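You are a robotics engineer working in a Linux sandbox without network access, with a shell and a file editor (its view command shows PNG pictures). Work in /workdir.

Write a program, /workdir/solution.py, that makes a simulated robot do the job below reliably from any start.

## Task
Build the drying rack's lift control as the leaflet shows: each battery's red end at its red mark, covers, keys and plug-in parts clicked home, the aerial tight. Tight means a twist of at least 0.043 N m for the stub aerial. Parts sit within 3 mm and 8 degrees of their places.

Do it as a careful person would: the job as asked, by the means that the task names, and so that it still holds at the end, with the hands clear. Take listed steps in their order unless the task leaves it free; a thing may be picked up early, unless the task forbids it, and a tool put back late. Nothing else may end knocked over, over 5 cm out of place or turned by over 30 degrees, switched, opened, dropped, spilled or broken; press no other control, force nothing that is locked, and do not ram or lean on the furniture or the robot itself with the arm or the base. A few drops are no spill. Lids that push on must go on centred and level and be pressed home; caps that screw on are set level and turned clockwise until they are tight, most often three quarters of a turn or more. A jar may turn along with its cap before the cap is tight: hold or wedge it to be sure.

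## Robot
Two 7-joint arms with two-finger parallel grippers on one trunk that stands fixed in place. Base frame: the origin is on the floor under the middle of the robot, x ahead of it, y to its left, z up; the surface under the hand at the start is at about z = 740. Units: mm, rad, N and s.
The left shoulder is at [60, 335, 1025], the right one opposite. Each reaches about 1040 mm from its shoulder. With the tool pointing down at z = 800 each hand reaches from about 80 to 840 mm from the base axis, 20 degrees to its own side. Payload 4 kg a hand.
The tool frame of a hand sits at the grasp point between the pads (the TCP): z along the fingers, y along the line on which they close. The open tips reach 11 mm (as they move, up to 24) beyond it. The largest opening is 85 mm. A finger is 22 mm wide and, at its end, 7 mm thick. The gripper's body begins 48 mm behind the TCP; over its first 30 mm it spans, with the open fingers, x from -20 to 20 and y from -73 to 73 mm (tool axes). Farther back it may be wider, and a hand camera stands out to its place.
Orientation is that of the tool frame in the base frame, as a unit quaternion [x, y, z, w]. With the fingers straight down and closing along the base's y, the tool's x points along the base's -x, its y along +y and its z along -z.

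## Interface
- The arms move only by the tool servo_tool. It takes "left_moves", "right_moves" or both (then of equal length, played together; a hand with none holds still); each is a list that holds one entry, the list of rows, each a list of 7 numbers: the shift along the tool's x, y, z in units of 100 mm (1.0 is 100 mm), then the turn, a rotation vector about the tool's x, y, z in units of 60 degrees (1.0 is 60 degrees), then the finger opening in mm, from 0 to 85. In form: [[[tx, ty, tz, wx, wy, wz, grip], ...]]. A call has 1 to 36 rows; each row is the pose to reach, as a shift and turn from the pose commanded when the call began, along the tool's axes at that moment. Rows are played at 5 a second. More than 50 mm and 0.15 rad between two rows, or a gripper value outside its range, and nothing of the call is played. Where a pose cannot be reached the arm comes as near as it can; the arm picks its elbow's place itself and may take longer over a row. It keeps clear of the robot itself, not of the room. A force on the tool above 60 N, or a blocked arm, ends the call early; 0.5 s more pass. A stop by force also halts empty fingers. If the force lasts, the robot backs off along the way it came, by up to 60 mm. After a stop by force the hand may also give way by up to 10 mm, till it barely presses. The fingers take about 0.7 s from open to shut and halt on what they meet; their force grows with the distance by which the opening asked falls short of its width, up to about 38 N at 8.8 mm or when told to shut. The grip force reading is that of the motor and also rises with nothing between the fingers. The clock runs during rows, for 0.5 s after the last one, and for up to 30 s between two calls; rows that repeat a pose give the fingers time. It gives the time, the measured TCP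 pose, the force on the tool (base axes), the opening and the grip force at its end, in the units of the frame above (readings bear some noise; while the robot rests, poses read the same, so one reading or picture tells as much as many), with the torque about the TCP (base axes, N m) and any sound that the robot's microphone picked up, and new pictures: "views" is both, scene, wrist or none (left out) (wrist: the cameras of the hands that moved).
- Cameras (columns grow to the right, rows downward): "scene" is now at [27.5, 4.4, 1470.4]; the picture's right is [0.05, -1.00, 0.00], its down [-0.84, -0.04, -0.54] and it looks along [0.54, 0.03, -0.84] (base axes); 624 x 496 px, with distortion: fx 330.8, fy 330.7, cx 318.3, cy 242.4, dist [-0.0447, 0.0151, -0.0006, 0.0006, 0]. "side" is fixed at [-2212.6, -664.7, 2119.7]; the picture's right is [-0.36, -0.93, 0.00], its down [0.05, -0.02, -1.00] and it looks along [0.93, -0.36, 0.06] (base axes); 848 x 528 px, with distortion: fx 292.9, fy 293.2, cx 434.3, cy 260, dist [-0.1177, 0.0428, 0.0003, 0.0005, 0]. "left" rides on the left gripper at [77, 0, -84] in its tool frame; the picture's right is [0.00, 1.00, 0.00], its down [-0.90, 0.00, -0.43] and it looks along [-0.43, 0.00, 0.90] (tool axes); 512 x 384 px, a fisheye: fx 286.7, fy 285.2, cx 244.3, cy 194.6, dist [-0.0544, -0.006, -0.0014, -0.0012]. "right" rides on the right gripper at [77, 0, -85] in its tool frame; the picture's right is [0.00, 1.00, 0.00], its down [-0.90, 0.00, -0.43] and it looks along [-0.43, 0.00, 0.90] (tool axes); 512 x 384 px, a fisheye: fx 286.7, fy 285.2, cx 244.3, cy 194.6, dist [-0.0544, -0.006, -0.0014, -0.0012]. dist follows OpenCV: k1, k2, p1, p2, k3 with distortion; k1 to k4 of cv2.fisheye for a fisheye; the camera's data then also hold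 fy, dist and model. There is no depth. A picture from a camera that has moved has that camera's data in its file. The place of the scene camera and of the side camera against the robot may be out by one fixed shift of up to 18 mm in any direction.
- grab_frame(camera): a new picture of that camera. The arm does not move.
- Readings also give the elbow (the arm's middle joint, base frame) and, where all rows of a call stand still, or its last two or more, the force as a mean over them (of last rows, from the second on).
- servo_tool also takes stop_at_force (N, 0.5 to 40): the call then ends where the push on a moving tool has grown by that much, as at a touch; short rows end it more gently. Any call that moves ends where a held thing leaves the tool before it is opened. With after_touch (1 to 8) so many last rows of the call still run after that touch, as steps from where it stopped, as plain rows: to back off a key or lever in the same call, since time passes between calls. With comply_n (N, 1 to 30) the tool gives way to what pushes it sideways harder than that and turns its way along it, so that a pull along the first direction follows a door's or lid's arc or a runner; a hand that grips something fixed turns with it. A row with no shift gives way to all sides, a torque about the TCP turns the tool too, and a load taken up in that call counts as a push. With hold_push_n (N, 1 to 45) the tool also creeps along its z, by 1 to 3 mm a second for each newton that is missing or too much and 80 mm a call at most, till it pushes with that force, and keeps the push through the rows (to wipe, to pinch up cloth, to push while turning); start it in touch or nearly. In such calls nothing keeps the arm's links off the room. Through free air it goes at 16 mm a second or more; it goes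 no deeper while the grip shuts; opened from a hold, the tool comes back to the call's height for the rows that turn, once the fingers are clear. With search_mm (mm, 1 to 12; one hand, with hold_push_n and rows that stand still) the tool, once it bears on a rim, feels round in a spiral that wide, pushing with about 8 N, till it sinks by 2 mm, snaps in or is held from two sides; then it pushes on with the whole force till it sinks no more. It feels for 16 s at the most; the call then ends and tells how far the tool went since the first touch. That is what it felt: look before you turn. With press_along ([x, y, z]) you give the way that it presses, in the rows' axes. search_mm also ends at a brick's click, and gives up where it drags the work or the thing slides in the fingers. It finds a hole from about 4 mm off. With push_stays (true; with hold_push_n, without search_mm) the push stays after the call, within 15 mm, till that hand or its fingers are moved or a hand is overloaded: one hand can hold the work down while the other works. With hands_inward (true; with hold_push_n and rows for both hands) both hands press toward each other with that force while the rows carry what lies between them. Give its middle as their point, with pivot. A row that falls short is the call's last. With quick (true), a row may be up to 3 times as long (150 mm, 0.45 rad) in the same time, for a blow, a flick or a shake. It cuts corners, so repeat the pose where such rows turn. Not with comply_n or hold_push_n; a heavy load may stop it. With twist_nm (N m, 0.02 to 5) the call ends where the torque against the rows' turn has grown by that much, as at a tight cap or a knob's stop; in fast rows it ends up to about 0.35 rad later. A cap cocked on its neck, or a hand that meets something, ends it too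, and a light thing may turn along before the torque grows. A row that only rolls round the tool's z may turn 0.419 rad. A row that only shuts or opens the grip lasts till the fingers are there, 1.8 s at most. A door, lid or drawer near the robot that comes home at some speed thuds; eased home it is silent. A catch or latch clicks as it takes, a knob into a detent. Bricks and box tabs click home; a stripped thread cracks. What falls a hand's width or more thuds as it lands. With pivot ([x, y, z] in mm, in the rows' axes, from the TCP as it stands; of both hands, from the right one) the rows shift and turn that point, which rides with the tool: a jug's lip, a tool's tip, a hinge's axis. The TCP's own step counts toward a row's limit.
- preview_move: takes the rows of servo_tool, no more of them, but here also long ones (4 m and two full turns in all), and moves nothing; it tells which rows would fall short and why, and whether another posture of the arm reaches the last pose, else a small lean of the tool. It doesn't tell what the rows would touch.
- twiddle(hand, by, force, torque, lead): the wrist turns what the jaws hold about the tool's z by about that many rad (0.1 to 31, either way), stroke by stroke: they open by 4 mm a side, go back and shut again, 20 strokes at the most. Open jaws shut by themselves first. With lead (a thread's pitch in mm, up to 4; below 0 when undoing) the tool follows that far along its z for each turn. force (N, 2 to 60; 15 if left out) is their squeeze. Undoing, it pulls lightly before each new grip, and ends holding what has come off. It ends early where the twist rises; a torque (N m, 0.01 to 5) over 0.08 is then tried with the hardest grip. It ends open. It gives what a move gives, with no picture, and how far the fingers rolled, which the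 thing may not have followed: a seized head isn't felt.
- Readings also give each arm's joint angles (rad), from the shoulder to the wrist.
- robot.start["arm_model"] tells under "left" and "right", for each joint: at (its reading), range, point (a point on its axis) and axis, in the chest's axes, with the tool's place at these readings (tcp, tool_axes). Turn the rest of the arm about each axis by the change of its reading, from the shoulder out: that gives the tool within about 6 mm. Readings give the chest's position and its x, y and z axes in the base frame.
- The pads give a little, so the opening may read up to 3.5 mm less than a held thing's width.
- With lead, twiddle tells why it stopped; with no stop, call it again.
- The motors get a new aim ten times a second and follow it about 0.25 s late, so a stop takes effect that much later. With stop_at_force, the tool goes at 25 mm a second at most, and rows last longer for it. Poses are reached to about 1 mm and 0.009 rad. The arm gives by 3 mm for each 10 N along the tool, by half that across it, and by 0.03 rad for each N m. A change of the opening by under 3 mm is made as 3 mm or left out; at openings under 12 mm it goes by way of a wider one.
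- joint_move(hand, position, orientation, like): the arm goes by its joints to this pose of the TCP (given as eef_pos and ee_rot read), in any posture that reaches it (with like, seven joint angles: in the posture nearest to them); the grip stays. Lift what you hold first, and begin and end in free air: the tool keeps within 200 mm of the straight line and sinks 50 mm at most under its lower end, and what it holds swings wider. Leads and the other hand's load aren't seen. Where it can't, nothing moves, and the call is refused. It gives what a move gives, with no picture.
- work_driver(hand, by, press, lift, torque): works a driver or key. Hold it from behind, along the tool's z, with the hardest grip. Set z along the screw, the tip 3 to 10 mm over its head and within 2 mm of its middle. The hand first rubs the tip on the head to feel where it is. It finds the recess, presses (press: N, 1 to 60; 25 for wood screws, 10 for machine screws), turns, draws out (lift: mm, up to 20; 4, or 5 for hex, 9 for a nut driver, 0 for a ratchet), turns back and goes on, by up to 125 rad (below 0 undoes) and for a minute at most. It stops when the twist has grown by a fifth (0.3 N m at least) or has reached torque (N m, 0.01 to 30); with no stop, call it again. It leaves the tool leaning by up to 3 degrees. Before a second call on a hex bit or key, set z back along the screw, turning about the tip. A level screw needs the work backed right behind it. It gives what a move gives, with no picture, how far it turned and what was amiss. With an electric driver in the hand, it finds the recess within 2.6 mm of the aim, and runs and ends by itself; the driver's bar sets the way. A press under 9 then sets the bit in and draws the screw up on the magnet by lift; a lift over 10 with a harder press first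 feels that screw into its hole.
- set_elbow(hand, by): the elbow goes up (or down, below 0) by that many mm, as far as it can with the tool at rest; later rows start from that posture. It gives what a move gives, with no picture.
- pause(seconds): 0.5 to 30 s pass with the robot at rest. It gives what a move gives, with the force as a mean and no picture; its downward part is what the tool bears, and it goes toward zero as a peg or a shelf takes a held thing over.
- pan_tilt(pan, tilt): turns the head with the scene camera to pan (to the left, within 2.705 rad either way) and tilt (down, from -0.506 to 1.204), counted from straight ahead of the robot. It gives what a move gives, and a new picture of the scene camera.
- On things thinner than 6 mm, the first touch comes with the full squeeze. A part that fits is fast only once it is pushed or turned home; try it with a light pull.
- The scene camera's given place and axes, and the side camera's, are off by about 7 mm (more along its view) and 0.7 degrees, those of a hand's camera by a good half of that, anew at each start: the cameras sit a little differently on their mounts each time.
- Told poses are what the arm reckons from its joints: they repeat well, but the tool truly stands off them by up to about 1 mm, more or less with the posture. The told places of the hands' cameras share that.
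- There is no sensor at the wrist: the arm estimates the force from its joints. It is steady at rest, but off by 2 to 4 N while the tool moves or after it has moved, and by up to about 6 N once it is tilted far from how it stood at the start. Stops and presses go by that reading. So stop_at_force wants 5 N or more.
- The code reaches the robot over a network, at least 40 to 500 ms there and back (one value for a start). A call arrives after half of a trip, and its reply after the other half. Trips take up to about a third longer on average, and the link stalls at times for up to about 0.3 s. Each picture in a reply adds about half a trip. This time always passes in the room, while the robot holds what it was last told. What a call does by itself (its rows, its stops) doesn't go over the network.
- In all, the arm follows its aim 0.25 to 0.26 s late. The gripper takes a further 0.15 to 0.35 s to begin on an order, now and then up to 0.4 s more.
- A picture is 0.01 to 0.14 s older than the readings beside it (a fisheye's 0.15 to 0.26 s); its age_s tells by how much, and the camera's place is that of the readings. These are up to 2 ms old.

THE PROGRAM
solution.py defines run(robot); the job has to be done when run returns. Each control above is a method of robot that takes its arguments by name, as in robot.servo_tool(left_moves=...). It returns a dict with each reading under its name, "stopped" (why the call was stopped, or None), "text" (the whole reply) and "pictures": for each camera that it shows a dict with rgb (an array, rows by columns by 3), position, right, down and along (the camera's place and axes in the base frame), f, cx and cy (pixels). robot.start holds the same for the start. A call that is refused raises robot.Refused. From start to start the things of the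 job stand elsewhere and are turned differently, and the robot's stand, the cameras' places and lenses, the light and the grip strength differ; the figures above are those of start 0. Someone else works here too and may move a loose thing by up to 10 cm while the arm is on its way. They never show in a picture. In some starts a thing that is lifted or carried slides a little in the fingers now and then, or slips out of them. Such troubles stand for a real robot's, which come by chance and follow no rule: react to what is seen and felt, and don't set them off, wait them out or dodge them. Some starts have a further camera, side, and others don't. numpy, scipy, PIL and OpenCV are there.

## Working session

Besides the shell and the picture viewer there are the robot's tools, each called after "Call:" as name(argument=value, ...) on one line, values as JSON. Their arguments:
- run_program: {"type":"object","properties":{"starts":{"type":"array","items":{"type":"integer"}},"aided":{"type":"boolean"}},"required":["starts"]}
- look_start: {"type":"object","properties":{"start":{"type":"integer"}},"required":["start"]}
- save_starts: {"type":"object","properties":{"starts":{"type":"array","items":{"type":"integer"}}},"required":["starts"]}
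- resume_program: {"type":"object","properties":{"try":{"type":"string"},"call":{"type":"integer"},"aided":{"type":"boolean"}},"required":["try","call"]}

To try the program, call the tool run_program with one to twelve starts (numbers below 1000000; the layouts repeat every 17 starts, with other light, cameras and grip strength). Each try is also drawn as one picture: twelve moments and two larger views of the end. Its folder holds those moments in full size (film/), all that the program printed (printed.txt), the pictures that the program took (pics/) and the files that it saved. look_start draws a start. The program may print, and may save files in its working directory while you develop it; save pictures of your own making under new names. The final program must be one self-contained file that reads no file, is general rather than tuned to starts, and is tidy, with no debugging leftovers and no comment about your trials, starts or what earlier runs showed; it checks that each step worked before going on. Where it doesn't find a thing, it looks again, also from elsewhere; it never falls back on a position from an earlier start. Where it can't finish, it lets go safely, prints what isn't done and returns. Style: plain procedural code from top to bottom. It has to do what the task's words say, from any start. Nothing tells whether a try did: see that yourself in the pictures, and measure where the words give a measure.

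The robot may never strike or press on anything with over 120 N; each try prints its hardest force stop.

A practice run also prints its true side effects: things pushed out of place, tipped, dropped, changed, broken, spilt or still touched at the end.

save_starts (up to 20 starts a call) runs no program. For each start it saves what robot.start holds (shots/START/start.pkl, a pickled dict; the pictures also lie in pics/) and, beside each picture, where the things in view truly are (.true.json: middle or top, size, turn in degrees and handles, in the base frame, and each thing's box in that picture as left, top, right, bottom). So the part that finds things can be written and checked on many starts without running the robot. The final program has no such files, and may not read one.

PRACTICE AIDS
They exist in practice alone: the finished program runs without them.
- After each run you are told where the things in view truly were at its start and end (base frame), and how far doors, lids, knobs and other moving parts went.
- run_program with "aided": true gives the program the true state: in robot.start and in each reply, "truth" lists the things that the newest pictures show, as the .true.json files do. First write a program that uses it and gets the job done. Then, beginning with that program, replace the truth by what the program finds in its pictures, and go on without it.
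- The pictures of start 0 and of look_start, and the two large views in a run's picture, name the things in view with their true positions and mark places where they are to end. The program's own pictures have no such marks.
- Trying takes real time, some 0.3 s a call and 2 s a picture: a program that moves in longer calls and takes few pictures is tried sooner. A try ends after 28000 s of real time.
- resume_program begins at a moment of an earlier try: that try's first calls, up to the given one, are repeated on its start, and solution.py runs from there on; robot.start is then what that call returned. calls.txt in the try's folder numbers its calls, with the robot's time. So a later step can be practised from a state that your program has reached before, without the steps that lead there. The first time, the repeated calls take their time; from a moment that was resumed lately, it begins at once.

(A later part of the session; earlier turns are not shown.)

```bash
cd /workdir; ls; wc -l src/*.py; cat build.sh; ls runs | tail -10
```

```text
build.sh
dev
pics
runs
shots
solution.py
src
src_old1
src_old2
start0
  160 src/a_geom.py
   91 src/b_parts.py
  159 src/c_vision.py
  111 src/d_arm.py
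  263 src/e_plan.py
   92 src/f_room.py
  303 src/g_find.py
  252 src/h_job.py
   95 src/x0_common.py
    8 src/x1_exp.py
   23 src/x2_exp.py
   13 src/x3_exp.py
    7 src/x4_exp.py
  107 src/z_debug.py
 1684 total
#!/bin/bash
# usage: build.sh file...   (concatenates src files into solution.py)
cd /workdir; cat $(for f in "$@"; do ls src/$f*.py; done) > solution.py; python3 -c "import ast;ast.parse(open('solution.py').read())"
025_start30
025_start31
025_start32
025_start33
026_start0
027_start0
028_start0
028_start1
028_start2
028_start3
```

```bash
cd /workdir; cat src/a_geom.py src/b_parts.py src/c_vision.py
```

```text
"""Builds the lift control of the drying rack as its leaflet shows.

Frames are 4 x 4 matrices, lengths mm, angles degrees.  Things are found with
the hand cameras and located by fitting the edges of small solid models.
"""
from functools import cache
from heapq import heappop, heappush
from itertools import cycle, product
from types import SimpleNamespace

import cv2
import numpy as np
from numpy.linalg import inv, norm
from scipy.spatial.transform import Rotation

HANDS = ("left", "right")
SIDE = {"left": 1, "right": -1}
UP = np.array([0.0, 0.0, 1.0])
DOWN = np.diag([-1.0, 1.0, -1.0])
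S = SimpleNamespace()


class Trouble(Exception):
    """A step did not work."""


# ---------------------------------------------------------------- geometry

def unit(v):
    return v / np.maximum(norm(v, axis=-1, keepdims=True), 1e-9)


def wrap(angle, period=360):
    return (angle + period / 2) % period - period / 2


def turn(axis, angle):
    c, s = np.cos(np.radians(angle)), np.sin(np.radians(angle))
    return np.roll(np.array([[1, 0, 0], [0, c, -s], [0, s, c]]), "xyz".index(axis), (0, 1))


def frame(place=(0, 0, 0), axes=np.eye(3)):
    T = np.eye(4)
    T[:3, 3], T[:3, :3] = place, axes
    return T


def flat(x, y, z, yaw=0):
    return frame((x, y, z), turn("z", yaw))


def tilted(vector):
    """The axes after a turn by this rotation vector."""
    return cv2.Rodrigues(np.radians(vector, dtype=float))[0]


def nudge(d):
    """The frame of a shift and a rotation vector."""
    return frame(d[:3], tilted(d[3:]))


def rotvec(R):
    return Rotation.from_matrix(R).as_rotvec(degrees=True)


def apply(T, points):
    return points @ T[:3, :3].T + T[:3, 3]


def raised(T, dz):
    return frame(UP * dz) @ T


def heading(v):
    return np.degrees(np.arctan2(v[1], v[0]))


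def between(a, b):
    return np.degrees(np.arccos(np.clip(unit(a) @ unit(b), -1, 1)))


def swing(a, b):
    """The shortest turn that takes direction a to b, as a rotation vector."""
    return unit(np.cross(a, b)) * between(a, b)


def rect(x, y, a, b):
    return np.array([x, y]) + np.array([[-a, -b], [a, -b], [a, b], [-a, b]]) / 2


def disc(x, y, d):
    t = np.arange(20) * np.pi / 10
    return np.array([x, y]) + 0.503 * d * np.stack([np.cos(t), np.sin(t)], 1)


def solid(low, high, z0, z1, colour):
    """A convex piece between two outlines: corners, face normals and edges."""
    n = len(low)
    V = np.vstack([np.c_[low, np.full(n, z0)], np.c_[high, np.full(n, z1)]]).astype(float)
    i, j = np.arange(n), (np.arange(n) + 1) % n
    N = np.vstack([unit(np.cross(V[j] - V[i], V[i + n] - V[i])), -UP, UP])
    lines = [line for a, b in zip(i, j)
             for line in ((a, b, a, n, False), (a + n, b + n, a, n + 1, False), (b, b + n, a, b, n > 8))]
    return SimpleNamespace(V=V, N=N, lines=lines, colour=colour, solid=True, round=n > 8,
                           middle=frame((V.min(0) + V.max(0)) / 2), halves=np.ptp(V, axis=0) / 2)


def box(x, y, a, b, z0, z1, colour=None):
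    return solid(rect(x, y, a, b), rect(x, y, a, b), z0, z1, colour)


def rod(x, y, d, z0, z1, colour=None, top=None):
    return solid(disc(x, y, d), disc(x, y, top or d), z0, z1, colour)


def mark(outline, z, colour=None, facing=1):
    """A flat patch on a surface."""
    n = len(outline)
    return SimpleNamespace(V=np.c_[outline, np.full(n, z)], N=facing * UP[None], colour=colour, solid=False,
                           middle=np.eye(4), lines=[(a, (a + 1) % n, 0, 0, False) for a in range(n)])


def placed(pieces, T):
    return [SimpleNamespace(**{**vars(p), "V": apply(T, p.V), "N": p.N @ T[:3, :3].T, "middle": T @ p.middle})
            for p in pieces]


def model(pieces, step=1.5):
    """Points along the edges of the pieces, with their direction and the normals on either side."""
    rows = []
    for p in pieces:
        for a, b, f, g, smooth in p.lines:
            d = p.V[b] - p.V[a]
            n = max(1, int(norm(d) / step + 0.137))
            t = (np.arange(n)[:, None] + 0.5) / n
            rows.append(np.c_[p.V[a] + t * d, np.tile(np.r_[unit(d), p.N[f], p.N[g], smooth], (n, 1))])
    M = np.vstack(rows)
    return SimpleNamespace(pieces=pieces, P=M[:, :3], along=M[:, 3:6], N1=M[:, 6:9], N2=M[:, 9:12],
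                           smooth=M[:, 12] > 0)


def hidden(pieces, eye, points):
    """Which points lie behind one of the pieces, seen from the eye."""
    out, rays = np.zeros(len(points), bool), (points - eye).T.copy()
    for p in pieces:
        if p.solid:
            room = (p.N @ p.V.T).max(1) - 0.08 - p.N @ eye
            rate = p.N @ rays
            t = room[:, None] / np.where(rate == 0, 1e-9, rate)
            out |= np.where(rate < 0, t, 0).max(0) < np.minimum(np.where(rate >= 0, t, 1).min(0), 0.9975)
    return out


def visible(m, eye):
    """The indices of the model's edge points that the eye sees."""
    ray = unit(eye - m.P)
    a, b = (m.N1 * ray).sum(1), (m.N2 * ray).sum(1)
    i = np.flatnonzero(np.where(m.smooth, (a > 0) != (b > 0), np.maximum(a, b) > 0.02))
    return i[~hidden(m.pieces, eye, m.P[i])]


# ---------------------------------------------------------------- the parts
# Each part's z points up as it is built in, from its lower face.  A battery's
# z runs from its middle to its red end.

BAY_X, SLOT_Y = -65.5, 12.5
KEY_X, KEY_Y = {"green": -36, "red": -12, "blue": 12, "yellow": 36}, -11.5
BOARD_X = 35.5


def shell_pieces():
    floor = box(0, 0, 200, 58, 0, 4, "grey")
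    floor.lines = []
    pieces = [floor, box(-30.2, 0, 2.8, 52, 4, 10, "grey")]
    for k in (-1, 1):
        y = k * SLOT_Y
        pieces += [box(0, k * 27.5, 200, 3, 0, 10, "grey"), box(k * 98.5, 0, 3, 52, 0, 10, "grey")]
        for j in (-1, 1):
            pieces += [box(BAY_X + j * 27.1, y, 1.8, 7.7, 4, 17, "grey"),
                       box(BAY_X + j * 14.1, y, 5.7, 20, 4, 8, "grey"),
                       mark(rect(BAY_X + j * 5.05, y, 10.1, 13.1), 4.3, "red" if j == k else "white")]
            pieces += [box(BAY_X + j * 17.1, y + i * 9.1, 5.7, 2.8, 4, 15.3, "grey") for i in (-1, 1)]
    for x, y in ((-56.2, 16.6), (-56.2, -16.6), (56.2, -16.6)):
        pieces += [rod(BOARD_X + x, y, 9, 4, 10, "grey"), rod(BOARD_X + x, y, 4.1, 10, 16.1, "grey")]
    return pieces + [rod(BOARD_X + 56.2, 16.6, 9, 4, 10, "grey"), rod(BOARD_X, 0, 9, 4, 10, "grey")]


def board_pieces():
    pieces = [box(0, 0, 122, 49, 0, 3, "green")]
    for x in KEY_X.values():
        pieces += [box(x, KEY_Y, 9.8, 9.8, 3, 7.8, "black"), box(x, KEY_Y, 4.5, 4.5, 7.8, 16.1, "white")]
    pieces += [mark(disc(x, y, 5.3), 3) for x, y in ((-56.2, 16.6), (-56.2, -16.6), (56.2, -16.6))]
    pieces += [rod(x, 12.5, 2.8, 3, 7) for x in (-17, 1, 21)]
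    return pieces + [rod(-40, 12.5, 9.8, 3, 15.8, "yellow"), rod(-40, 12.5, 6, 15.8, 24.5, "yellow"),
                     rod(47, 12.5, 11, 3, 11), rod(47, 12.5, 5.6, 11, 24.7)]


def plate_pieces():
    pieces = [box(0, 0, 129.8, 58, 0, 17.5, "white"),
              mark(disc(-40, 12.5, 12.2), 17.5, "black"), mark(disc(47, 12.5, 8.8), 17.5, "black")]
    for colour, x in KEY_X.items():
        pieces += [mark(rect(x, KEY_Y, 18, 18), 17.5, "black"), mark(rect(x, -24.5, 15.5, 4.2), 17.5, colour)]
    return pieces


def part(pieces, seats=(), lows=(), entry=0.0, centre=None, tilts=(0,)):
    """seats: its frames in the shell; lows: finger tip heights over its lower side;
    entry: the height over the seat at which it meets its pins; tilts: the ways it can lie."""
    corners, body = np.vstack([p.V for p in pieces]), pieces[0].V
    size = np.ptp(body, axis=0)
    return SimpleNamespace(pieces=pieces, model=model(pieces, 2.5 if size.max() > 60 else 1.2), seats=seats,
                           lows=lows, entry=entry, round=len(body) > 8, size=size, body=body,
                           centre=body.mean(0) if centre is None else np.array(centre),
                           low=corners.min(0), high=corners.max(0), lies=[turn("y", tilt) for tilt in tilts])


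def seats(x, y, z, ways):
    return [flat(x, y, z, yaw) for yaw in np.arange(ways) * 360 / ways]


PARTS = {
    "shell": part(shell_pieces()),
    "battery": part([rod(0, 0, 13.8, -24.7, 8.7, "black"), rod(0, 0, 13.8, 8.7, 24.7, "red")],
                    [flat(BAY_X, SLOT_Y * k, 15, 90 - 90 * k) @ frame(axes=turn("x", spin) @ turn("y", 90))
                     for k in (1, -1) for spin in (0, -12, 12)], (4.5,), 8.5, (0, 0, 0), (90,)),
    "board": part(board_pieces(), seats(BOARD_X, 0, 10, 1), (-0.2,), 6),
    "radio": part([box(0, 0, 29.6, 13.8, 0, 9.4, "purple"), mark(rect(0, 0, 15.9, 9.9), 9.4, "white")],
                  seats(BOARD_X - 8, 12.5, 13, 2), (2.5,), 6),
    "buzzer": part([rod(0, 0, 13.9, 0, 7.7, "black"), rod(0, 0, 13.9, 7.7, 9.9, "black", 11.6), mark(disc(0, 0, 2.4), 9.9)],
                   seats(BOARD_X + 21, 12.5, 13, 12), (2.5,), 6),
    "cover": part([box(0, 0, 69, 58, 0, 17.5, "white")], seats(BAY_X, 0, 10, 2), (6,), 7),
    "plate": part(plate_pieces(), seats(BOARD_X - 0.2, 0, 10, 1), (6,), 10),
    "aerial": part([rod(0, 0, 18.2, 0, 16.5, "grey"), rod(0, 0, 18.2, 16.5, 22.3, "grey", 9.8),
                    rod(0, 0, 9.8, 22.3, 45.5, "grey", 8.5), rod(0, 0, 8.5, 45.5, 48.6, "grey", 4.5)],
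                   seats(BOARD_X - 40, 12.5, 28, 12), (3,), 8, (0, 0, 10.5), (99, 0)),
    "wheel": part([rod(0, 0, 19.8, 0, 14.4, "black")], seats(BOARD_X + 47, 12.5, 28, 12), (4,), 7, tilts=(0, 90)),
    **{colour: part([box(0, 0, 15.8, 15.8, 0, 20.8, colour), mark(rect(0, 0, 5.1, 5.1), 0, "black", -1)],
                    seats(BOARD_X + x, KEY_Y, 18, 4), (2.5, 7, 11.5), 9, tilts=(90, 0)) for colour, x in KEY_X.items()},
}
SOCKETED = ("wheel", *KEY_X)
ORDER = ("battery", "battery", "board", "buzzer", "radio", "cover", "plate", "aerial", "wheel",
         "green", "yellow", "red", "blue")


def thing(kind, T=None):
    return SimpleNamespace(kind=kind, T=T, pieces=PARTS[kind].pieces, model=PARTS[kind].model)


def centre_of(item):
    return apply(item.T, PARTS[item.kind].centre)


# ---------------------------------------------------------------- pictures

# Each colour runs from its dull to its glossy look (see hues), and has a width.
COLOURS = {
    "table": ((0, 0, -0.25), (0, 0, 0.05), 0.03),
    "beige": ((0.16, 0.08, 0.1), (0.16, 0.08, 0.5), 0.025),
    "white": ((0.11, 0.11, 0.2), (0.14, 0.13, 1.1), 0.04),
    "grey": ((0.07, 0.19, -0.6), (0.08, 0.2, -0.05), 0.035),
    "black": ((0.03, 0.05, -1.5), (0.1, 0.16, -0.55), 0.05),
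    "red": ((1.3, 0.06, -0.8), (0.5, 0.12, 0.05), 0.09),
    "green": ((-0.55, -0.42, -0.9), (-0.17, -0.11, -0.15), 0.06),
    "blue": ((-0.38, 0.7, -0.7), (-0.07, 0.36, 0.1), 0.08),
    "yellow": ((0.28, -1.15, -0.5), (0.17, -0.3, 0.4), 0.08),
    "orange": ((0.95, -0.75, -0.6), (0.55, -0.35, 0.1), 0.08),
    "purple": ((0.44, 0.76, -0.5), (0.21, 0.37, 0), 0.06),
}


def tip(opening):
    """How far the finger tips reach beyond the grasp point."""
    return np.sqrt(57.15 ** 2 - (opening / 2 - 5) ** 2) - 32.7


def finger_pieces(opening):
    z = tip(opening)
    return [piece for s in (-1, 1) for piece in (box(0, s * (opening / 2 + 3.4), 23.5, 8.5, z - 40, z + 1),
                                                 box(0, s * (opening / 2 + 11), 22, 12, z - 60, z - 5))]


def finger_faces(opening):
    """The light sides of the two finger tips, which face the camera."""
    faces = [mark(rect(19.8 - tip(opening), s * (opening / 2 + 4.5), 34.5, 5.2), 10.5) for s in (-1, 1)]
    return model(placed(faces, frame(axes=turn("y", 90))), 1.0)


def table_tint(logs):
    """The two colour ratios of the light green top, which is the commonest green thing in view."""
    tints = logs[logs[..., 2] > 4, :2]
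    green, level = -tints.mean(1), 0.1
    for _ in range(8):
        level = (np.percentile(green, 10) + np.median(green[green >= min(level, green.max())])) / 2
    return np.median(tints[green >= level], 0)


def hues(hand, image):
    """Per pixel the logarithms of red / green, blue / green and brightness, less those of the table nearby."""
    r, g, b = np.log(image + 4).transpose(2, 0, 1)
    logs = np.dstack([r - g, b - g, (r + g + b) / 3])
    smooth = cv2.blur(logs, (5, 5))
    if hand not in S.tint:
        S.tint[hand] = table_tint(smooth)
    tint = S.tint[hand]
    for reach in (0.07, 0.05):
        bare = (norm(smooth[..., :2] - tint, axis=2) < reach) & (smooth[..., 2] > 3.6)
        tint = np.median(smooth[bare, :2], 0) if bare.any() else tint
    bare = cv2.erode(bare.astype(np.float32), np.ones((5, 5)))[..., None] + 1e-6
    small = cv2.resize(np.dstack([logs * bare, bare]), None, fx=0.25, fy=0.25, interpolation=cv2.INTER_AREA)
    near = sum(cv2.GaussianBlur(small, (0, 0), width) * weight for width, weight in ((2.5, 1), (8, 0.02), (30, 0.0004)))
    return logs - cv2.resize(near[..., :3] / near[..., 3:], logs.shape[1::-1])


def odds(values):
    """Per pixel and colour, from 0 to 1, how well that colour fits."""
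    fits = []
    for dull, glossy, width in COLOURS.values():
        scale = np.float32([1 / width, 1 / width, 0.3 / width])
        line, off = np.float32(np.subtract(glossy, dull)) * scale, (values - np.float32(dull)) * scale
        off -= np.clip(off @ line / (line @ line), 0, 1)[..., None] * line
        fits.append(1 / (1 + off ** 2 @ np.float32([0.5, 0.5, 0.5])) ** 2)
    fits = dict(zip(COLOURS, fits / np.maximum(np.max(fits, 0), 0.05)))
    return {**fits, "black": np.maximum(fits["black"], 0.6 * fits["grey"]), "grey": np.maximum(fits["grey"], 0.5 * fits["black"])}


def make_view(hand, picture, tool, opening):
    axes = Rotation.from_matrix(np.array([picture[k] for k in ("right", "down", "along")]).T).as_matrix()
    image = cv2.GaussianBlur(picture["rgb"].astype(np.float32), (0, 0), 0.6)
    return SimpleNamespace(hand=hand, picture=picture, told=frame(picture["position"], axes), tool=tool, opening=opening,
                           image=image, odds=odds(hues(hand, image)), screens=placed(finger_pieces(opening), tool))


def camera(view):
    return view.told @ S.mount[view.hand]


def project(view, T, points):
    """Pixels of points that are given in the frame T."""
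    c, p = apply(inv(camera(view)) @ T, points), view.picture
    r = np.hypot(c[..., 0], c[..., 1])
    angle = np.arctan2(r, c[..., 2])
    scale = angle * np.polyval([*p["dist"][::-1], 1], angle ** 2) / np.maximum(r, 1e-9)
    return np.stack([p["cx"] + p["f"] * c[..., 0] * scale, p["cy"] + p["fy"] * c[..., 1] * scale], -1)


def sample(image, uv, mode=cv2.INTER_CUBIC):
    return cv2.remap(image, uv.astype(np.float32), None, mode, borderMode=cv2.BORDER_REPLICATE)


def in_picture(view, uv):
    h, w = view.image.shape[:2]
    centred = np.abs(uv - [w / 2, h / 2])
    return (centred[..., 0] < w / 2 - 6) & (centred[..., 1] < h / 2 - 6) & (norm(centred, axis=-1) < 270)


def outline(view, m, T):
    """The model's edge points that the view shows: their indices, pixels and normals."""
    eye = camera(view)[:3, 3]
    i = visible(m, apply(inv(T), eye))
    i = i[~hidden(view.screens, eye, apply(T, m.P[i]))]
    i = i[in_picture(view, project(view, T, m.P[i]))]
    uv = project(view, T, m.P[i])
    return i, uv, unit(project(view, T, m.P[i] + 0.2 * m.along[i]) - uv)[:, ::-1] * [1, -1]


def find_edges(view, m, T, reach):
    """For each edge point the image edge within reach pixels, with the normal and a weight."""
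    i, uv, n = outline(view, m, T)
    if len(i) == 0:
        return i, uv, n, np.zeros(0)
    s = np.arange(-reach - 1, reach + 1.01, 0.5)
    line = uv[:, None] + s[:, None] * n[:, None]
    profile = sum(sample(view.image, line + k * (n[:, None, ::-1] * [1, -1])) for k in (-1.2, 0, 1.2)) / 3
    slope = norm(profile[:, 2:] - profile[:, :-2], axis=2)
    before, at, after, s = slope[:, :-2], slope[:, 1:-1], slope[:, 2:], s[2:-2]
    peak = (at >= after) & (at > before)
    k = np.arange(len(i)), np.argmax(peak * np.sqrt(at) * np.exp(-(s / reach) ** 2), 1)
    a, b, c = before[k], at[k], after[k]
    offset = s[k[1]] + 0.25 * np.clip((a - c) / np.minimum(a - 2 * b + c, -1e-6), -2, 2)
    return i, uv + offset[:, None] * n, n, peak[k] * b ** 2 / (b ** 2 + 100)


def adjust(scene, spread, reaches, x=None):
    """Fits unknowns x, known to about their spread; scene(x) lists (view, model, frame).

    Returns x and the share of edge points that found their edge.
    """
    x, prior = np.zeros(len(spread)) if x is None else x, np.diag(1 / np.array(spread, float) ** 2)
    for reach in reaches:
        found = [find_edges(view, m, T, reach) for view, m, T in scene(x)]
        weight = np.concatenate([f[3] for f in found])
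        misses = [np.concatenate([((project(view, T, m.P[i]) - uv) * n).sum(1)
                                  for (view, m, T), (i, uv, n, _) in zip(scene(x + dx), found)])
                  for dx in np.vstack([0 * x, 1e-3 * np.eye(len(x))])]
        J, step = (np.array(misses[1:]) - misses[0]).T / 1e-3, 0 * x
        for _ in range(8):
            miss = misses[0] + J @ step
            JW = J.T * weight / (1 + (miss / max(0.6, reach / 5)) ** 2)
            step = -np.linalg.solve(JW @ J + prior, JW @ misses[0] + prior @ x)
        x = x + step
    return x, (weight * (np.abs(miss) < 1)).sum() / max(len(miss), 1)


def fit(views, m, T, spread, reaches=(8, 6, 4, 3, 2), axes=np.eye(3)):
    """The frame near T at which the model matches; spread is for shifts and turns along the axes."""
    centre = frame(apply(T, m.P.mean(0)), axes)
    local = inv(centre) @ T
    x, share = adjust(lambda x: [(view, m, centre @ nudge(x) @ local) for view in views], spread, reaches)
    return centre @ nudge(x) @ local, share
```

```bash
cd /workdir; cat src/d_arm.py src/e_plan.py
```

```text
# ---------------------------------------------------------------- the arms

UPPER_ARM, FOREARM, WRIST = 421.0, 314.0, 309.5
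EYE = np.array([77.0, 0.0, -84.0])
TABLE, HOVER = 740.0, 45.0
HOME = np.array([320.0, 320.0])


def take(reply):
    """Keeps the readings of a reply."""
    S.reply = reply
    S.clicks += any(line.startswith("heard") and "snap" in line for line in reply["text"].split("\n"))
    S.tool = {h: frame(reply[h + "_eef_pos"], Rotation.from_quat(reply[h + "_ee_rot"]).as_matrix()) for h in HANDS}
    return reply


def opening(hand):
    return S.reply[hand + "_grip_width"]


def posture(hand, T):
    """The arm at a tool pose with its elbow up: its spare reach, its wrist's bend and roll."""
    shoulder = np.array(S.reply["chest position"]) + np.array([60, 335 * SIDE[hand], 0]) @ S.reply["chest axes"]
    wrist = T[:3, 3] - WRIST * T[:3, 2]
    span, line = norm(wrist - shoulder), unit(wrist - shoulder)
    along = min((UPPER_ARM ** 2 - FOREARM ** 2 + span ** 2) / (2 * span), UPPER_ARM)
    elbow = shoulder + along * line + np.sqrt(UPPER_ARM ** 2 - along ** 2) * unit(UP - line * line[2])
    back = (elbow - wrist) @ T[:3, :3]
    inward = np.cross(np.cross(elbow - shoulder, wrist - elbow), wrist - elbow)
    return SimpleNamespace(elbow=elbow, wrist=wrist, spare=UPPER_ARM + FOREARM - span, span=span,
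                           ahead=(elbow - shoulder)[:2] @ unit(line[:2]), bend=between(back, -UP),
                           flex=90 - between(inward, T[:3, 2]), roll=heading(back) % 360, bearing=heading(line))


def tool_axes(yaw, lean=(0, 0, 0)):
    return tilted(lean) @ turn("z", yaw) @ DOWN


def yaw_and_lean(T):
    lean = swing(-UP, T[:3, 2])
    return heading(-(tilted(-lean) @ T[:3, 0])), lean


def glide(start, end, step=40.0, roll=0.0):
    """Poses from start to end; of the two ways to turn, the one nearer to roll is taken."""
    (yaw0, lean0), (yaw1, lean1) = yaw_and_lean(start), yaw_and_lean(end)
    change, shift = roll + wrap(yaw1 - yaw0 - roll), end[:3, 3] - start[:3, 3]
    n = int(max(norm(shift) / step, (abs(change) + norm(lean1 - lean0)) / 7.5)) + 1
    return [frame(start[:3, 3] + t * shift, tool_axes(yaw0 + t * change, lean0 + t * (lean1 - lean0)))
            for t in np.arange(1, n + 1) / n]


def winding(hand, goal):
    """By how much the tool has to yaw to get to the goal without the wrist passing its stop."""
    now = 180 - SIDE[hand] * np.degrees(S.reply[hand + "_joint angles"][6])
    yaws = []
    for T, roll in ((S.aim[hand], now), (goal, posture(hand, goal).roll)):
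        rough = roll + posture(hand, T).bearing
        yaws.append(rough + wrap(yaw_and_lean(T)[0] - rough))
    return yaws[1] - yaws[0]


def play(hand, poses, grip=None, **options):
    """Moves the tool through the poses.  Returns the last reply."""
    S.grip[hand] = S.grip[hand] if grip is None else float(np.clip(grip, 0, 85))
    for k in range(0, len(poses), 36):
        steps = [inv(S.aim[hand]) @ T for T in poses[k:k + 36]]
        rows = [[*map(float, np.r_[T[:3, 3] / 100, rotvec(T[:3, :3]) / 60]), S.grip[hand]] for T in steps]
        reply = take(S.robot.servo_tool(**{hand + "_moves": [rows]}, views="none", **options))
        aim = S.aim[hand] @ steps[-1]
        off = inv(aim) @ S.tool[hand]
        lost = reply["stopped"] or (not options and (norm(off[:3, 3]) > 2.5 or norm(rotvec(off[:3, :3])) > 1.5))
        S.aim[hand] = S.tool[hand] if lost else aim
        if S.load and hand == S.hand and (opening(hand) < 6 or "left the tool" in (reply["stopped"] or "")):
            item, S.load = S.load, None
            raise Trouble("the %s slipped out" % item.kind)
        if lost:
            break
    return reply


def move(hand, *poses, grip=None, step=40.0, rest=0, **options):
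    """Moves straight from pose to pose, then rests for so many rows."""
    rows = [S.aim[hand]]
    for T in poses:
        rows += glide(rows[-1], T, step)
    return play(hand, rows[1:] + rows[-1:] * rest, grip, **options)


def raise_elbow(hand):
    if norm(posture(hand, S.tool[hand]).elbow - S.reply[hand + "_elbow"]) > 80:
        take(S.robot.set_elbow(hand=hand, by=100))
        S.aim[hand] = S.tool[hand]


def snap(hand):
    picture = S.robot.grab_frame(camera=hand)["pictures"][hand]
    return make_view(hand, picture, S.tool[hand], opening(hand))


def begin(robot):
    S.robot, S.clicks, S.table = robot, 0, TABLE
    take(robot.start)
    S.aim = dict(S.tool)
    S.grip = {h: 85.0 for h in HANDS}
    S.mount = {h: np.eye(4) for h in HANDS}
    S.tint, S.hand, S.load, S.held = {}, None, None, None
    S.shell, S.todo, S.taken, S.things = thing("shell"), list(ORDER), [], []
    S.rests, S.clutter, S.tall = [], [], 90


# ---------------------------------------------------------------- room for the hand

@cache
def hand_balls(width):
    """Balls (x, y, z, radius) that fill the hand; those of its body carry a margin."""
    h, z = width / 2, tip(width)
    rods = [((0, 0, -92), (0, 0, -WRIST), 50), ((80, 0, -98), (40, 0, -115), 25), ((-42, -8, -100), (-42, 8, -100), 27)]
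    for s in (-1, 1):
        rods += [((x, s * (h + 3.4), z - 3.4), (x, s * (h + 3.4), z - 22), 3.4) for x in (-7.6, -2.5, 2.5, 7.6)]
        rods += [((x, s * (h + 9.5), z - 10), (x, s * (h + 9.5), z - 34), 4) for x in (-5, 0, 5)]
        rods += [((x, s * (h + 15), z - 48), (x, s * 56, -78), 15) for x in (-7, 7)]
        rods += [((50, s * 26, -156), (20, s * 26, -156), 30)]
    return np.array([[*p, r] for a, b, r in rods for p in np.linspace(a, b, int(norm(np.subtract(a, b)) / (1.2 * r)) + 2)])


@cache
def part_balls(kind):
    p = PARTS[kind]
    spans = [np.linspace(a + 3, b - 3, int((b - a) / 11) + 2) for a, b in zip(p.low, p.high)]
    return np.array([[*point, 3] for point in product(*spans)])


def obstacles(*but):
    """All that stands about, as boxes and cylinders: their inverse frames, half sizes and roundness."""
    pieces = S.leaflets + S.rests + placed(S.clutter, frame(UP * S.tall))
    pieces += [p for t in S.things if not any(t is other for other in but) for p in placed(t.pieces, t.T) if p.solid]
    return inv([p.middle for p in pieces]), np.array([p.halves for p in pieces]), np.array([p.round for p in pieces])


def gap(balls, T, blocks):
    """The least distance between the blocks and balls that are given in the frame T."""
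    local = blocks[0] @ T
    away = norm(np.maximum(np.abs(local[:, :3, 3]) - blocks[1], 0), axis=1)
    local, halves, rounds = (column[away < max(away.min() + 1, 200)] for column in (local, *blocks[1:]))
    q = np.abs(local[:, :3, :3] @ balls[:, :3].T + local[:, :3, 3:])
    q[rounds, 0], q[rounds, 1] = np.hypot(q[rounds, 0], q[rounds, 1]), 0
    q -= halves[:, :, None]
    return (np.sqrt((np.maximum(q, 0) ** 2).sum(1)) + np.minimum(q.max(1), 0) - balls[:, 3]).min()


def height(balls, T):
    return (apply(T, balls[:, :3])[:, 2] - balls[:, 3]).min() - S.table


def ease(hand, T):
    """How far the arm stays within its limits, off the wall and off the other hand; 6 is ample, below 0 won't do."""
    arm = posture(hand, T)
    wall = S.wall - apply(inv(S.desk), np.array([arm.elbow, arm.wrist]))[:, 1] - [130, 100]
    other = min(norm(point[:2] - HOME * [1, -SIDE[hand]]) for point in (arm.wrist, T[:3, 3])) - 170
    return min((arm.spare - 6) / 3, (arm.span - 270) / 8, (arm.ahead - 60) / 8, (110 - arm.bend) / 2, arm.flex / 3,
               (155 - abs(arm.roll - 180)) / 4, wall.min() / 8, other / 8)


def worry(room):
    return np.inf if room < -0.5 else max(6 - room, 0) ** 2 / 3


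# ---------------------------------------------------------------- planning

def askew(item):
    """Whether it is the thin board with one long edge raised; the fingers then have to take it level."""
    return item.kind == "board" and abs(item.T[2, 1]) > 0.12


def upright(item):
    return abs(item.T[2, 2]) < 0.5 if item.kind == "battery" else item.T[2, 2] > 0.9 and not askew(item)


def grasps(item, leans):
    """Ways to take the thing: tool frame, width and cost."""
    p, axes = PARTS[item.kind], item.T[:3, :3]
    k = np.argmax(np.abs(axes[2]))
    up = axes[:, k] * np.sign(axes[2, k])
    if askew(item) or (p.round and k != 2):
        axis = axes[:, 2 if p.round else 0]
        up = unit(UP - axis * axis[2])
        sides = [(s * np.cross(up, axis), p.size[1]) for s in (-1, 1)]
        sides += [(s * axis, 50) for s in (-1, 1) if item.kind == "battery"]
    elif p.round:
        sides = [(axes @ turn("z", a)[:, 0], p.size[0]) for a in range(0, 360, 30)]
    else:
        sides = [(s * axes[:, j], p.size[j]) for j in range(3) for s in (-1, 1) if j != k and p.size[j] < 72]
    centre = centre_of(item)
    under = centre + up * ((apply(item.T, p.body) - centre) @ up).min()
    for (y, width), lean, low, shift in product(sides, leans, p.lows, (0, -12, 12)):
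        long, high = np.ptp(p.body @ axes.T @ np.c_[np.cross(y, up), up], axis=0)
        if (shift and long < 45) or low > max(high - 8.5, p.lows[0]):
            continue
        z = -tilted(y * lean) @ up
        across = z - up * (z @ up)
        knuckle = under + up * (low + 3.4 + 7.6 * norm(across)) - 3.4 * across + shift * np.cross(y, up)
        G = frame(knuckle - z * (tip(width) - 3.4), np.c_[np.cross(y, z), y, z])
        yield G, width, abs(lean) / min(p.size[2], 6) + abs(shift) / 4 + low / 8 + width / 10


def strain(hand, T):
    crossing = max(-SIDE[hand] * T[1, 3], 0)
    return worry(min(ease(hand, T), ease(hand, raised(T, HOVER)))) + crossing / 60


def plans(item, targets, leans):
    """Yields ways to bring the thing to one of the targets (frame, cost), best first."""
    blocks, queue = obstacles(item), []
    for G, width, cost in grasps(item, leans):
        picks = [(hand, strain(hand, G) + (hand != S.hand)) for hand in HANDS]
        if height(hand_balls(width), G) < -1.5 or min(c for _, c in picks) == np.inf:
            continue
        tight, spare = min((worry(gap(hand_balls(width + s), G, blocks) + 1) + (12 - s) / 2, s) for s in (6, 12))
        for (hand, effort), (T, extra) in product(picks, targets):
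            P = T @ inv(item.T) @ G
            if P[2, 2] < -0.5 and tight + effort < np.inf and height(hand_balls(width), P) > -1.5:
                way = SimpleNamespace(hand=hand, grasp=G, release=P, target=T, width=width, wide=width + spare)
                heappush(queue, (cost + tight + effort + extra, id(way), 0, way))
    while queue:
        cost, key, stage, way = heappop(queue)
        if stage == 2:
            way.cost = cost
            yield way
            continue
        cost += worry(gap(hand_balls(way.width + 4), way.release, blocks) + 2) if stage else strain(way.hand, way.release)
        if cost < np.inf:
            heappush(queue, (cost, key, stage + 1, way))


def bare_spots(item, blocks, radius):
    """A few free places on the table near the thing and the shell, each with its cost."""
    spots = [apply(S.desk, np.array([x, y, 0])) for x in np.arange(*S.ends, 20) for y in range(40, 260, 20)]
    spots = [s for s in spots if on_table(s, 40 + radius) and norm(s - S.shell.T[:3, 3]) < 450]
    cost = [norm(s - S.shell.T[:3, 3]) / 150 + norm(s - item.T[:3, 3]) / 300 + max(norm(s[:2]) - 520, 0) / 30
            + worry(gap(np.array([[0, 0, 0, radius]]), frame(s + UP * 8), blocks) / 7 - 1.5) for s in spots]
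    chosen = []
    for k in np.argsort(cost):
        if len(chosen) < 5 and cost[k] < np.inf and all(norm(spots[k] - spot) > 50 for spot, _ in chosen):
            chosen.append((spots[k], cost[k]))
    return chosen


def rests(item, axes):
    """Free places on the table, with the thing's axes as given but for a turn about the vertical."""
    balls, blocks = part_balls(item.kind), obstacles(item)
    frames = [(flat(*spot, yaw) @ resting(item.kind, axes), cost)
              for spot, cost in bare_spots(item, blocks, PARTS[item.kind].size.max() / 3) for yaw in range(0, 360, 30)]
    return [(T, cost) for T, cost in frames if gap(balls, T, blocks) > 8]


def next_move(item, depth=2):
    """The next transfer on the thing's way to its seat: straight there, or to a rest on the table."""
    if upright(item):
        targets = [(S.shell.T @ seat, between(seat[:3, 0], -UP) / 4 if item.kind == "battery" else 0)
                   for seat in free_seats(item.kind)]
        for way in plans(item, targets, (0,) if item.kind == "aerial" else (0, -10, 10, -20, 20)):
            return SimpleNamespace(**vars(way), final=True)
    if not depth:
        return None
    level = item.T[:3, :3] if askew(item) else levelled(item.kind, item.T)
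    lies = [level] if depth > 1 or upright(item) else []
    if not upright(item) and not askew(item):
        lies.insert(0, np.eye(3) if level[2, 2] > -0.5 else turn("x", 90))
    for axes in lies:
        leans = (0, -14, 14, -27, 27, -37, 37, -48, 48) if axes is level else (-35, 35, -45, 45)
        tried = []
        for way in plans(item, rests(item, axes), leans):
            if len(tried) == 10:
                break
            if not any(T is way.target for T in tried):
                tried.append(way.target)
                then, item.T = item.T, on_bare_table(item.kind, way.target)
                onward = next_move(item, depth - 1)
                item.T = then
                if onward:
                    return SimpleNamespace(**vars(way), final=False)
    return None


def plan(item):
    """The thing's next transfer; the clutter is taken to be tall unless that leaves no way."""
    for tall in (90, 45, 15):
        S.tall = tall
        way = next_move(item)
        if way:
            return way
    raise Trouble("there is no way to take the %s" % item.kind)


def levelled(kind, T):
    """The axes of a part at T as it would lie on a bare table."""
    axes = T[:3, :3]
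    if PARTS[kind].round and abs(axes[2, 2]) < 0.7:
        return turn("z", heading(axes[:, 2])) @ turn("y", 99 if kind == "aerial" else 90)
    k = np.argmax(np.abs(axes[2]))
    return tilted(swing(axes[:, k] * np.sign(axes[2, k]), UP)) @ axes


def on_bare_table(kind, T):
    return frame((*apply(T, PARTS[kind].centre)[:2], S.table)) @ resting(kind, levelled(kind, T))


def free_seats(kind):
    return [seat for seat in PARTS[kind].seats if (kind, seat[1, 3]) not in S.taken]


def on_table(point, margin):
    x, y, _ = apply(inv(S.desk), point)
    return y > margin and S.ends[0] + margin < x < S.ends[1] - margin


def travel(hand, goal, grip=None):
    """Takes the hand, and its load, over everything to the goal and lets it settle."""
    raise_elbow(hand)
    start, blocks = S.aim[hand], obstacles(S.load)
    balls = hand_balls(max(opening(hand), grip or 0))
    if S.load:
        cargo = part_balls(S.load.kind)
        balls = np.vstack([balls, np.c_[apply(S.held, cargo[:, :3]), cargo[:, 3]]])
    best = None
    for out, lift in product((0, 60, 140), (0, 25, 55, 100)):
        z = max(start[2, 3], goal[2, 3]) + lift
        ends = [raised(T, z - T[2, 3]) for T in (start, goal)]
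        path = glide(*ends, 25, winding(hand, goal))
        path = [frame(-S.desk[:3, 1] * out * np.sin(np.pi * (k + 1) / len(path))) @ T for k, T in enumerate(path)]
        room = min(min(gap(balls, T, blocks) - 4, height(balls, T) - 4, ease(hand, T) + 4) for T in ends[:1] + path)
        if best is None or room > best[0] + 1:
            best = room, glide(start, ends[0]) + path + glide(ends[1], goal)
        if room > 4:
            break
    if best[0] < -4:
        raise Trouble("no free way for the %s hand" % hand)
    play(hand, best[1] + [goal] * 2, grip)
    if norm(S.tool[hand][:3, 3] - goal[:3, 3]) > 3:
        move(hand, goal, rest=2)
    if norm(S.tool[hand][:3, 3] - goal[:3, 3]) > 6:
        raise Trouble("the %s hand did not get there" % hand)


def park(hand):
    """Takes the hand to its own side, as far from the work as there is room."""
    homes = [frame((x, y * SIDE[hand], S.table + z), tool_axes(yaw))
             for x, y, z, yaw in product((300, 340, 380, 420), (200, 260, 320), (130, 180, 230), range(0, 360, 45))]
    homes.sort(key=lambda T: worry(ease(hand, T)) + (T[0, 3] - SIDE[hand] * T[1, 3]) / 12 - T[2, 3] / 40
               + abs(posture(hand, T).roll - 180) / 40)
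    blocks = obstacles()
    travel(hand, next((T for T in homes if gap(hand_balls(opening(hand)), T, blocks) > 30), homes[0]))


def unwind(hand):
    """Turns a wrist that has flipped over back again, well away from the table."""
    joints = S.reply[hand + "_joint angles"]
    if abs(joints[4]) > 2 or joints[5] < 0:
        place = np.r_[HOME * [1, SIDE[hand]], S.table + 200]
        move(hand, raised(S.aim[hand], place[2] - S.aim[hand][2, 3]), frame(place, S.aim[hand][:3, :3]))
        axes = tool_axes(180 - posture(hand, frame(place, tool_axes(0))).roll)
        take(S.robot.joint_move(hand=hand, position=place.tolist(), orientation=Rotation.from_matrix(axes).as_quat().tolist(),
                                like=[0, 0.3, 0, 2.2, 0, 0.7, 0]))
        S.aim[hand] = S.tool[hand]


def use(hand):
    """Makes this the working hand; the other one gets out of the way."""
    if S.hand != hand:
        park("left" if hand == "right" else "right")
    S.hand = hand
```

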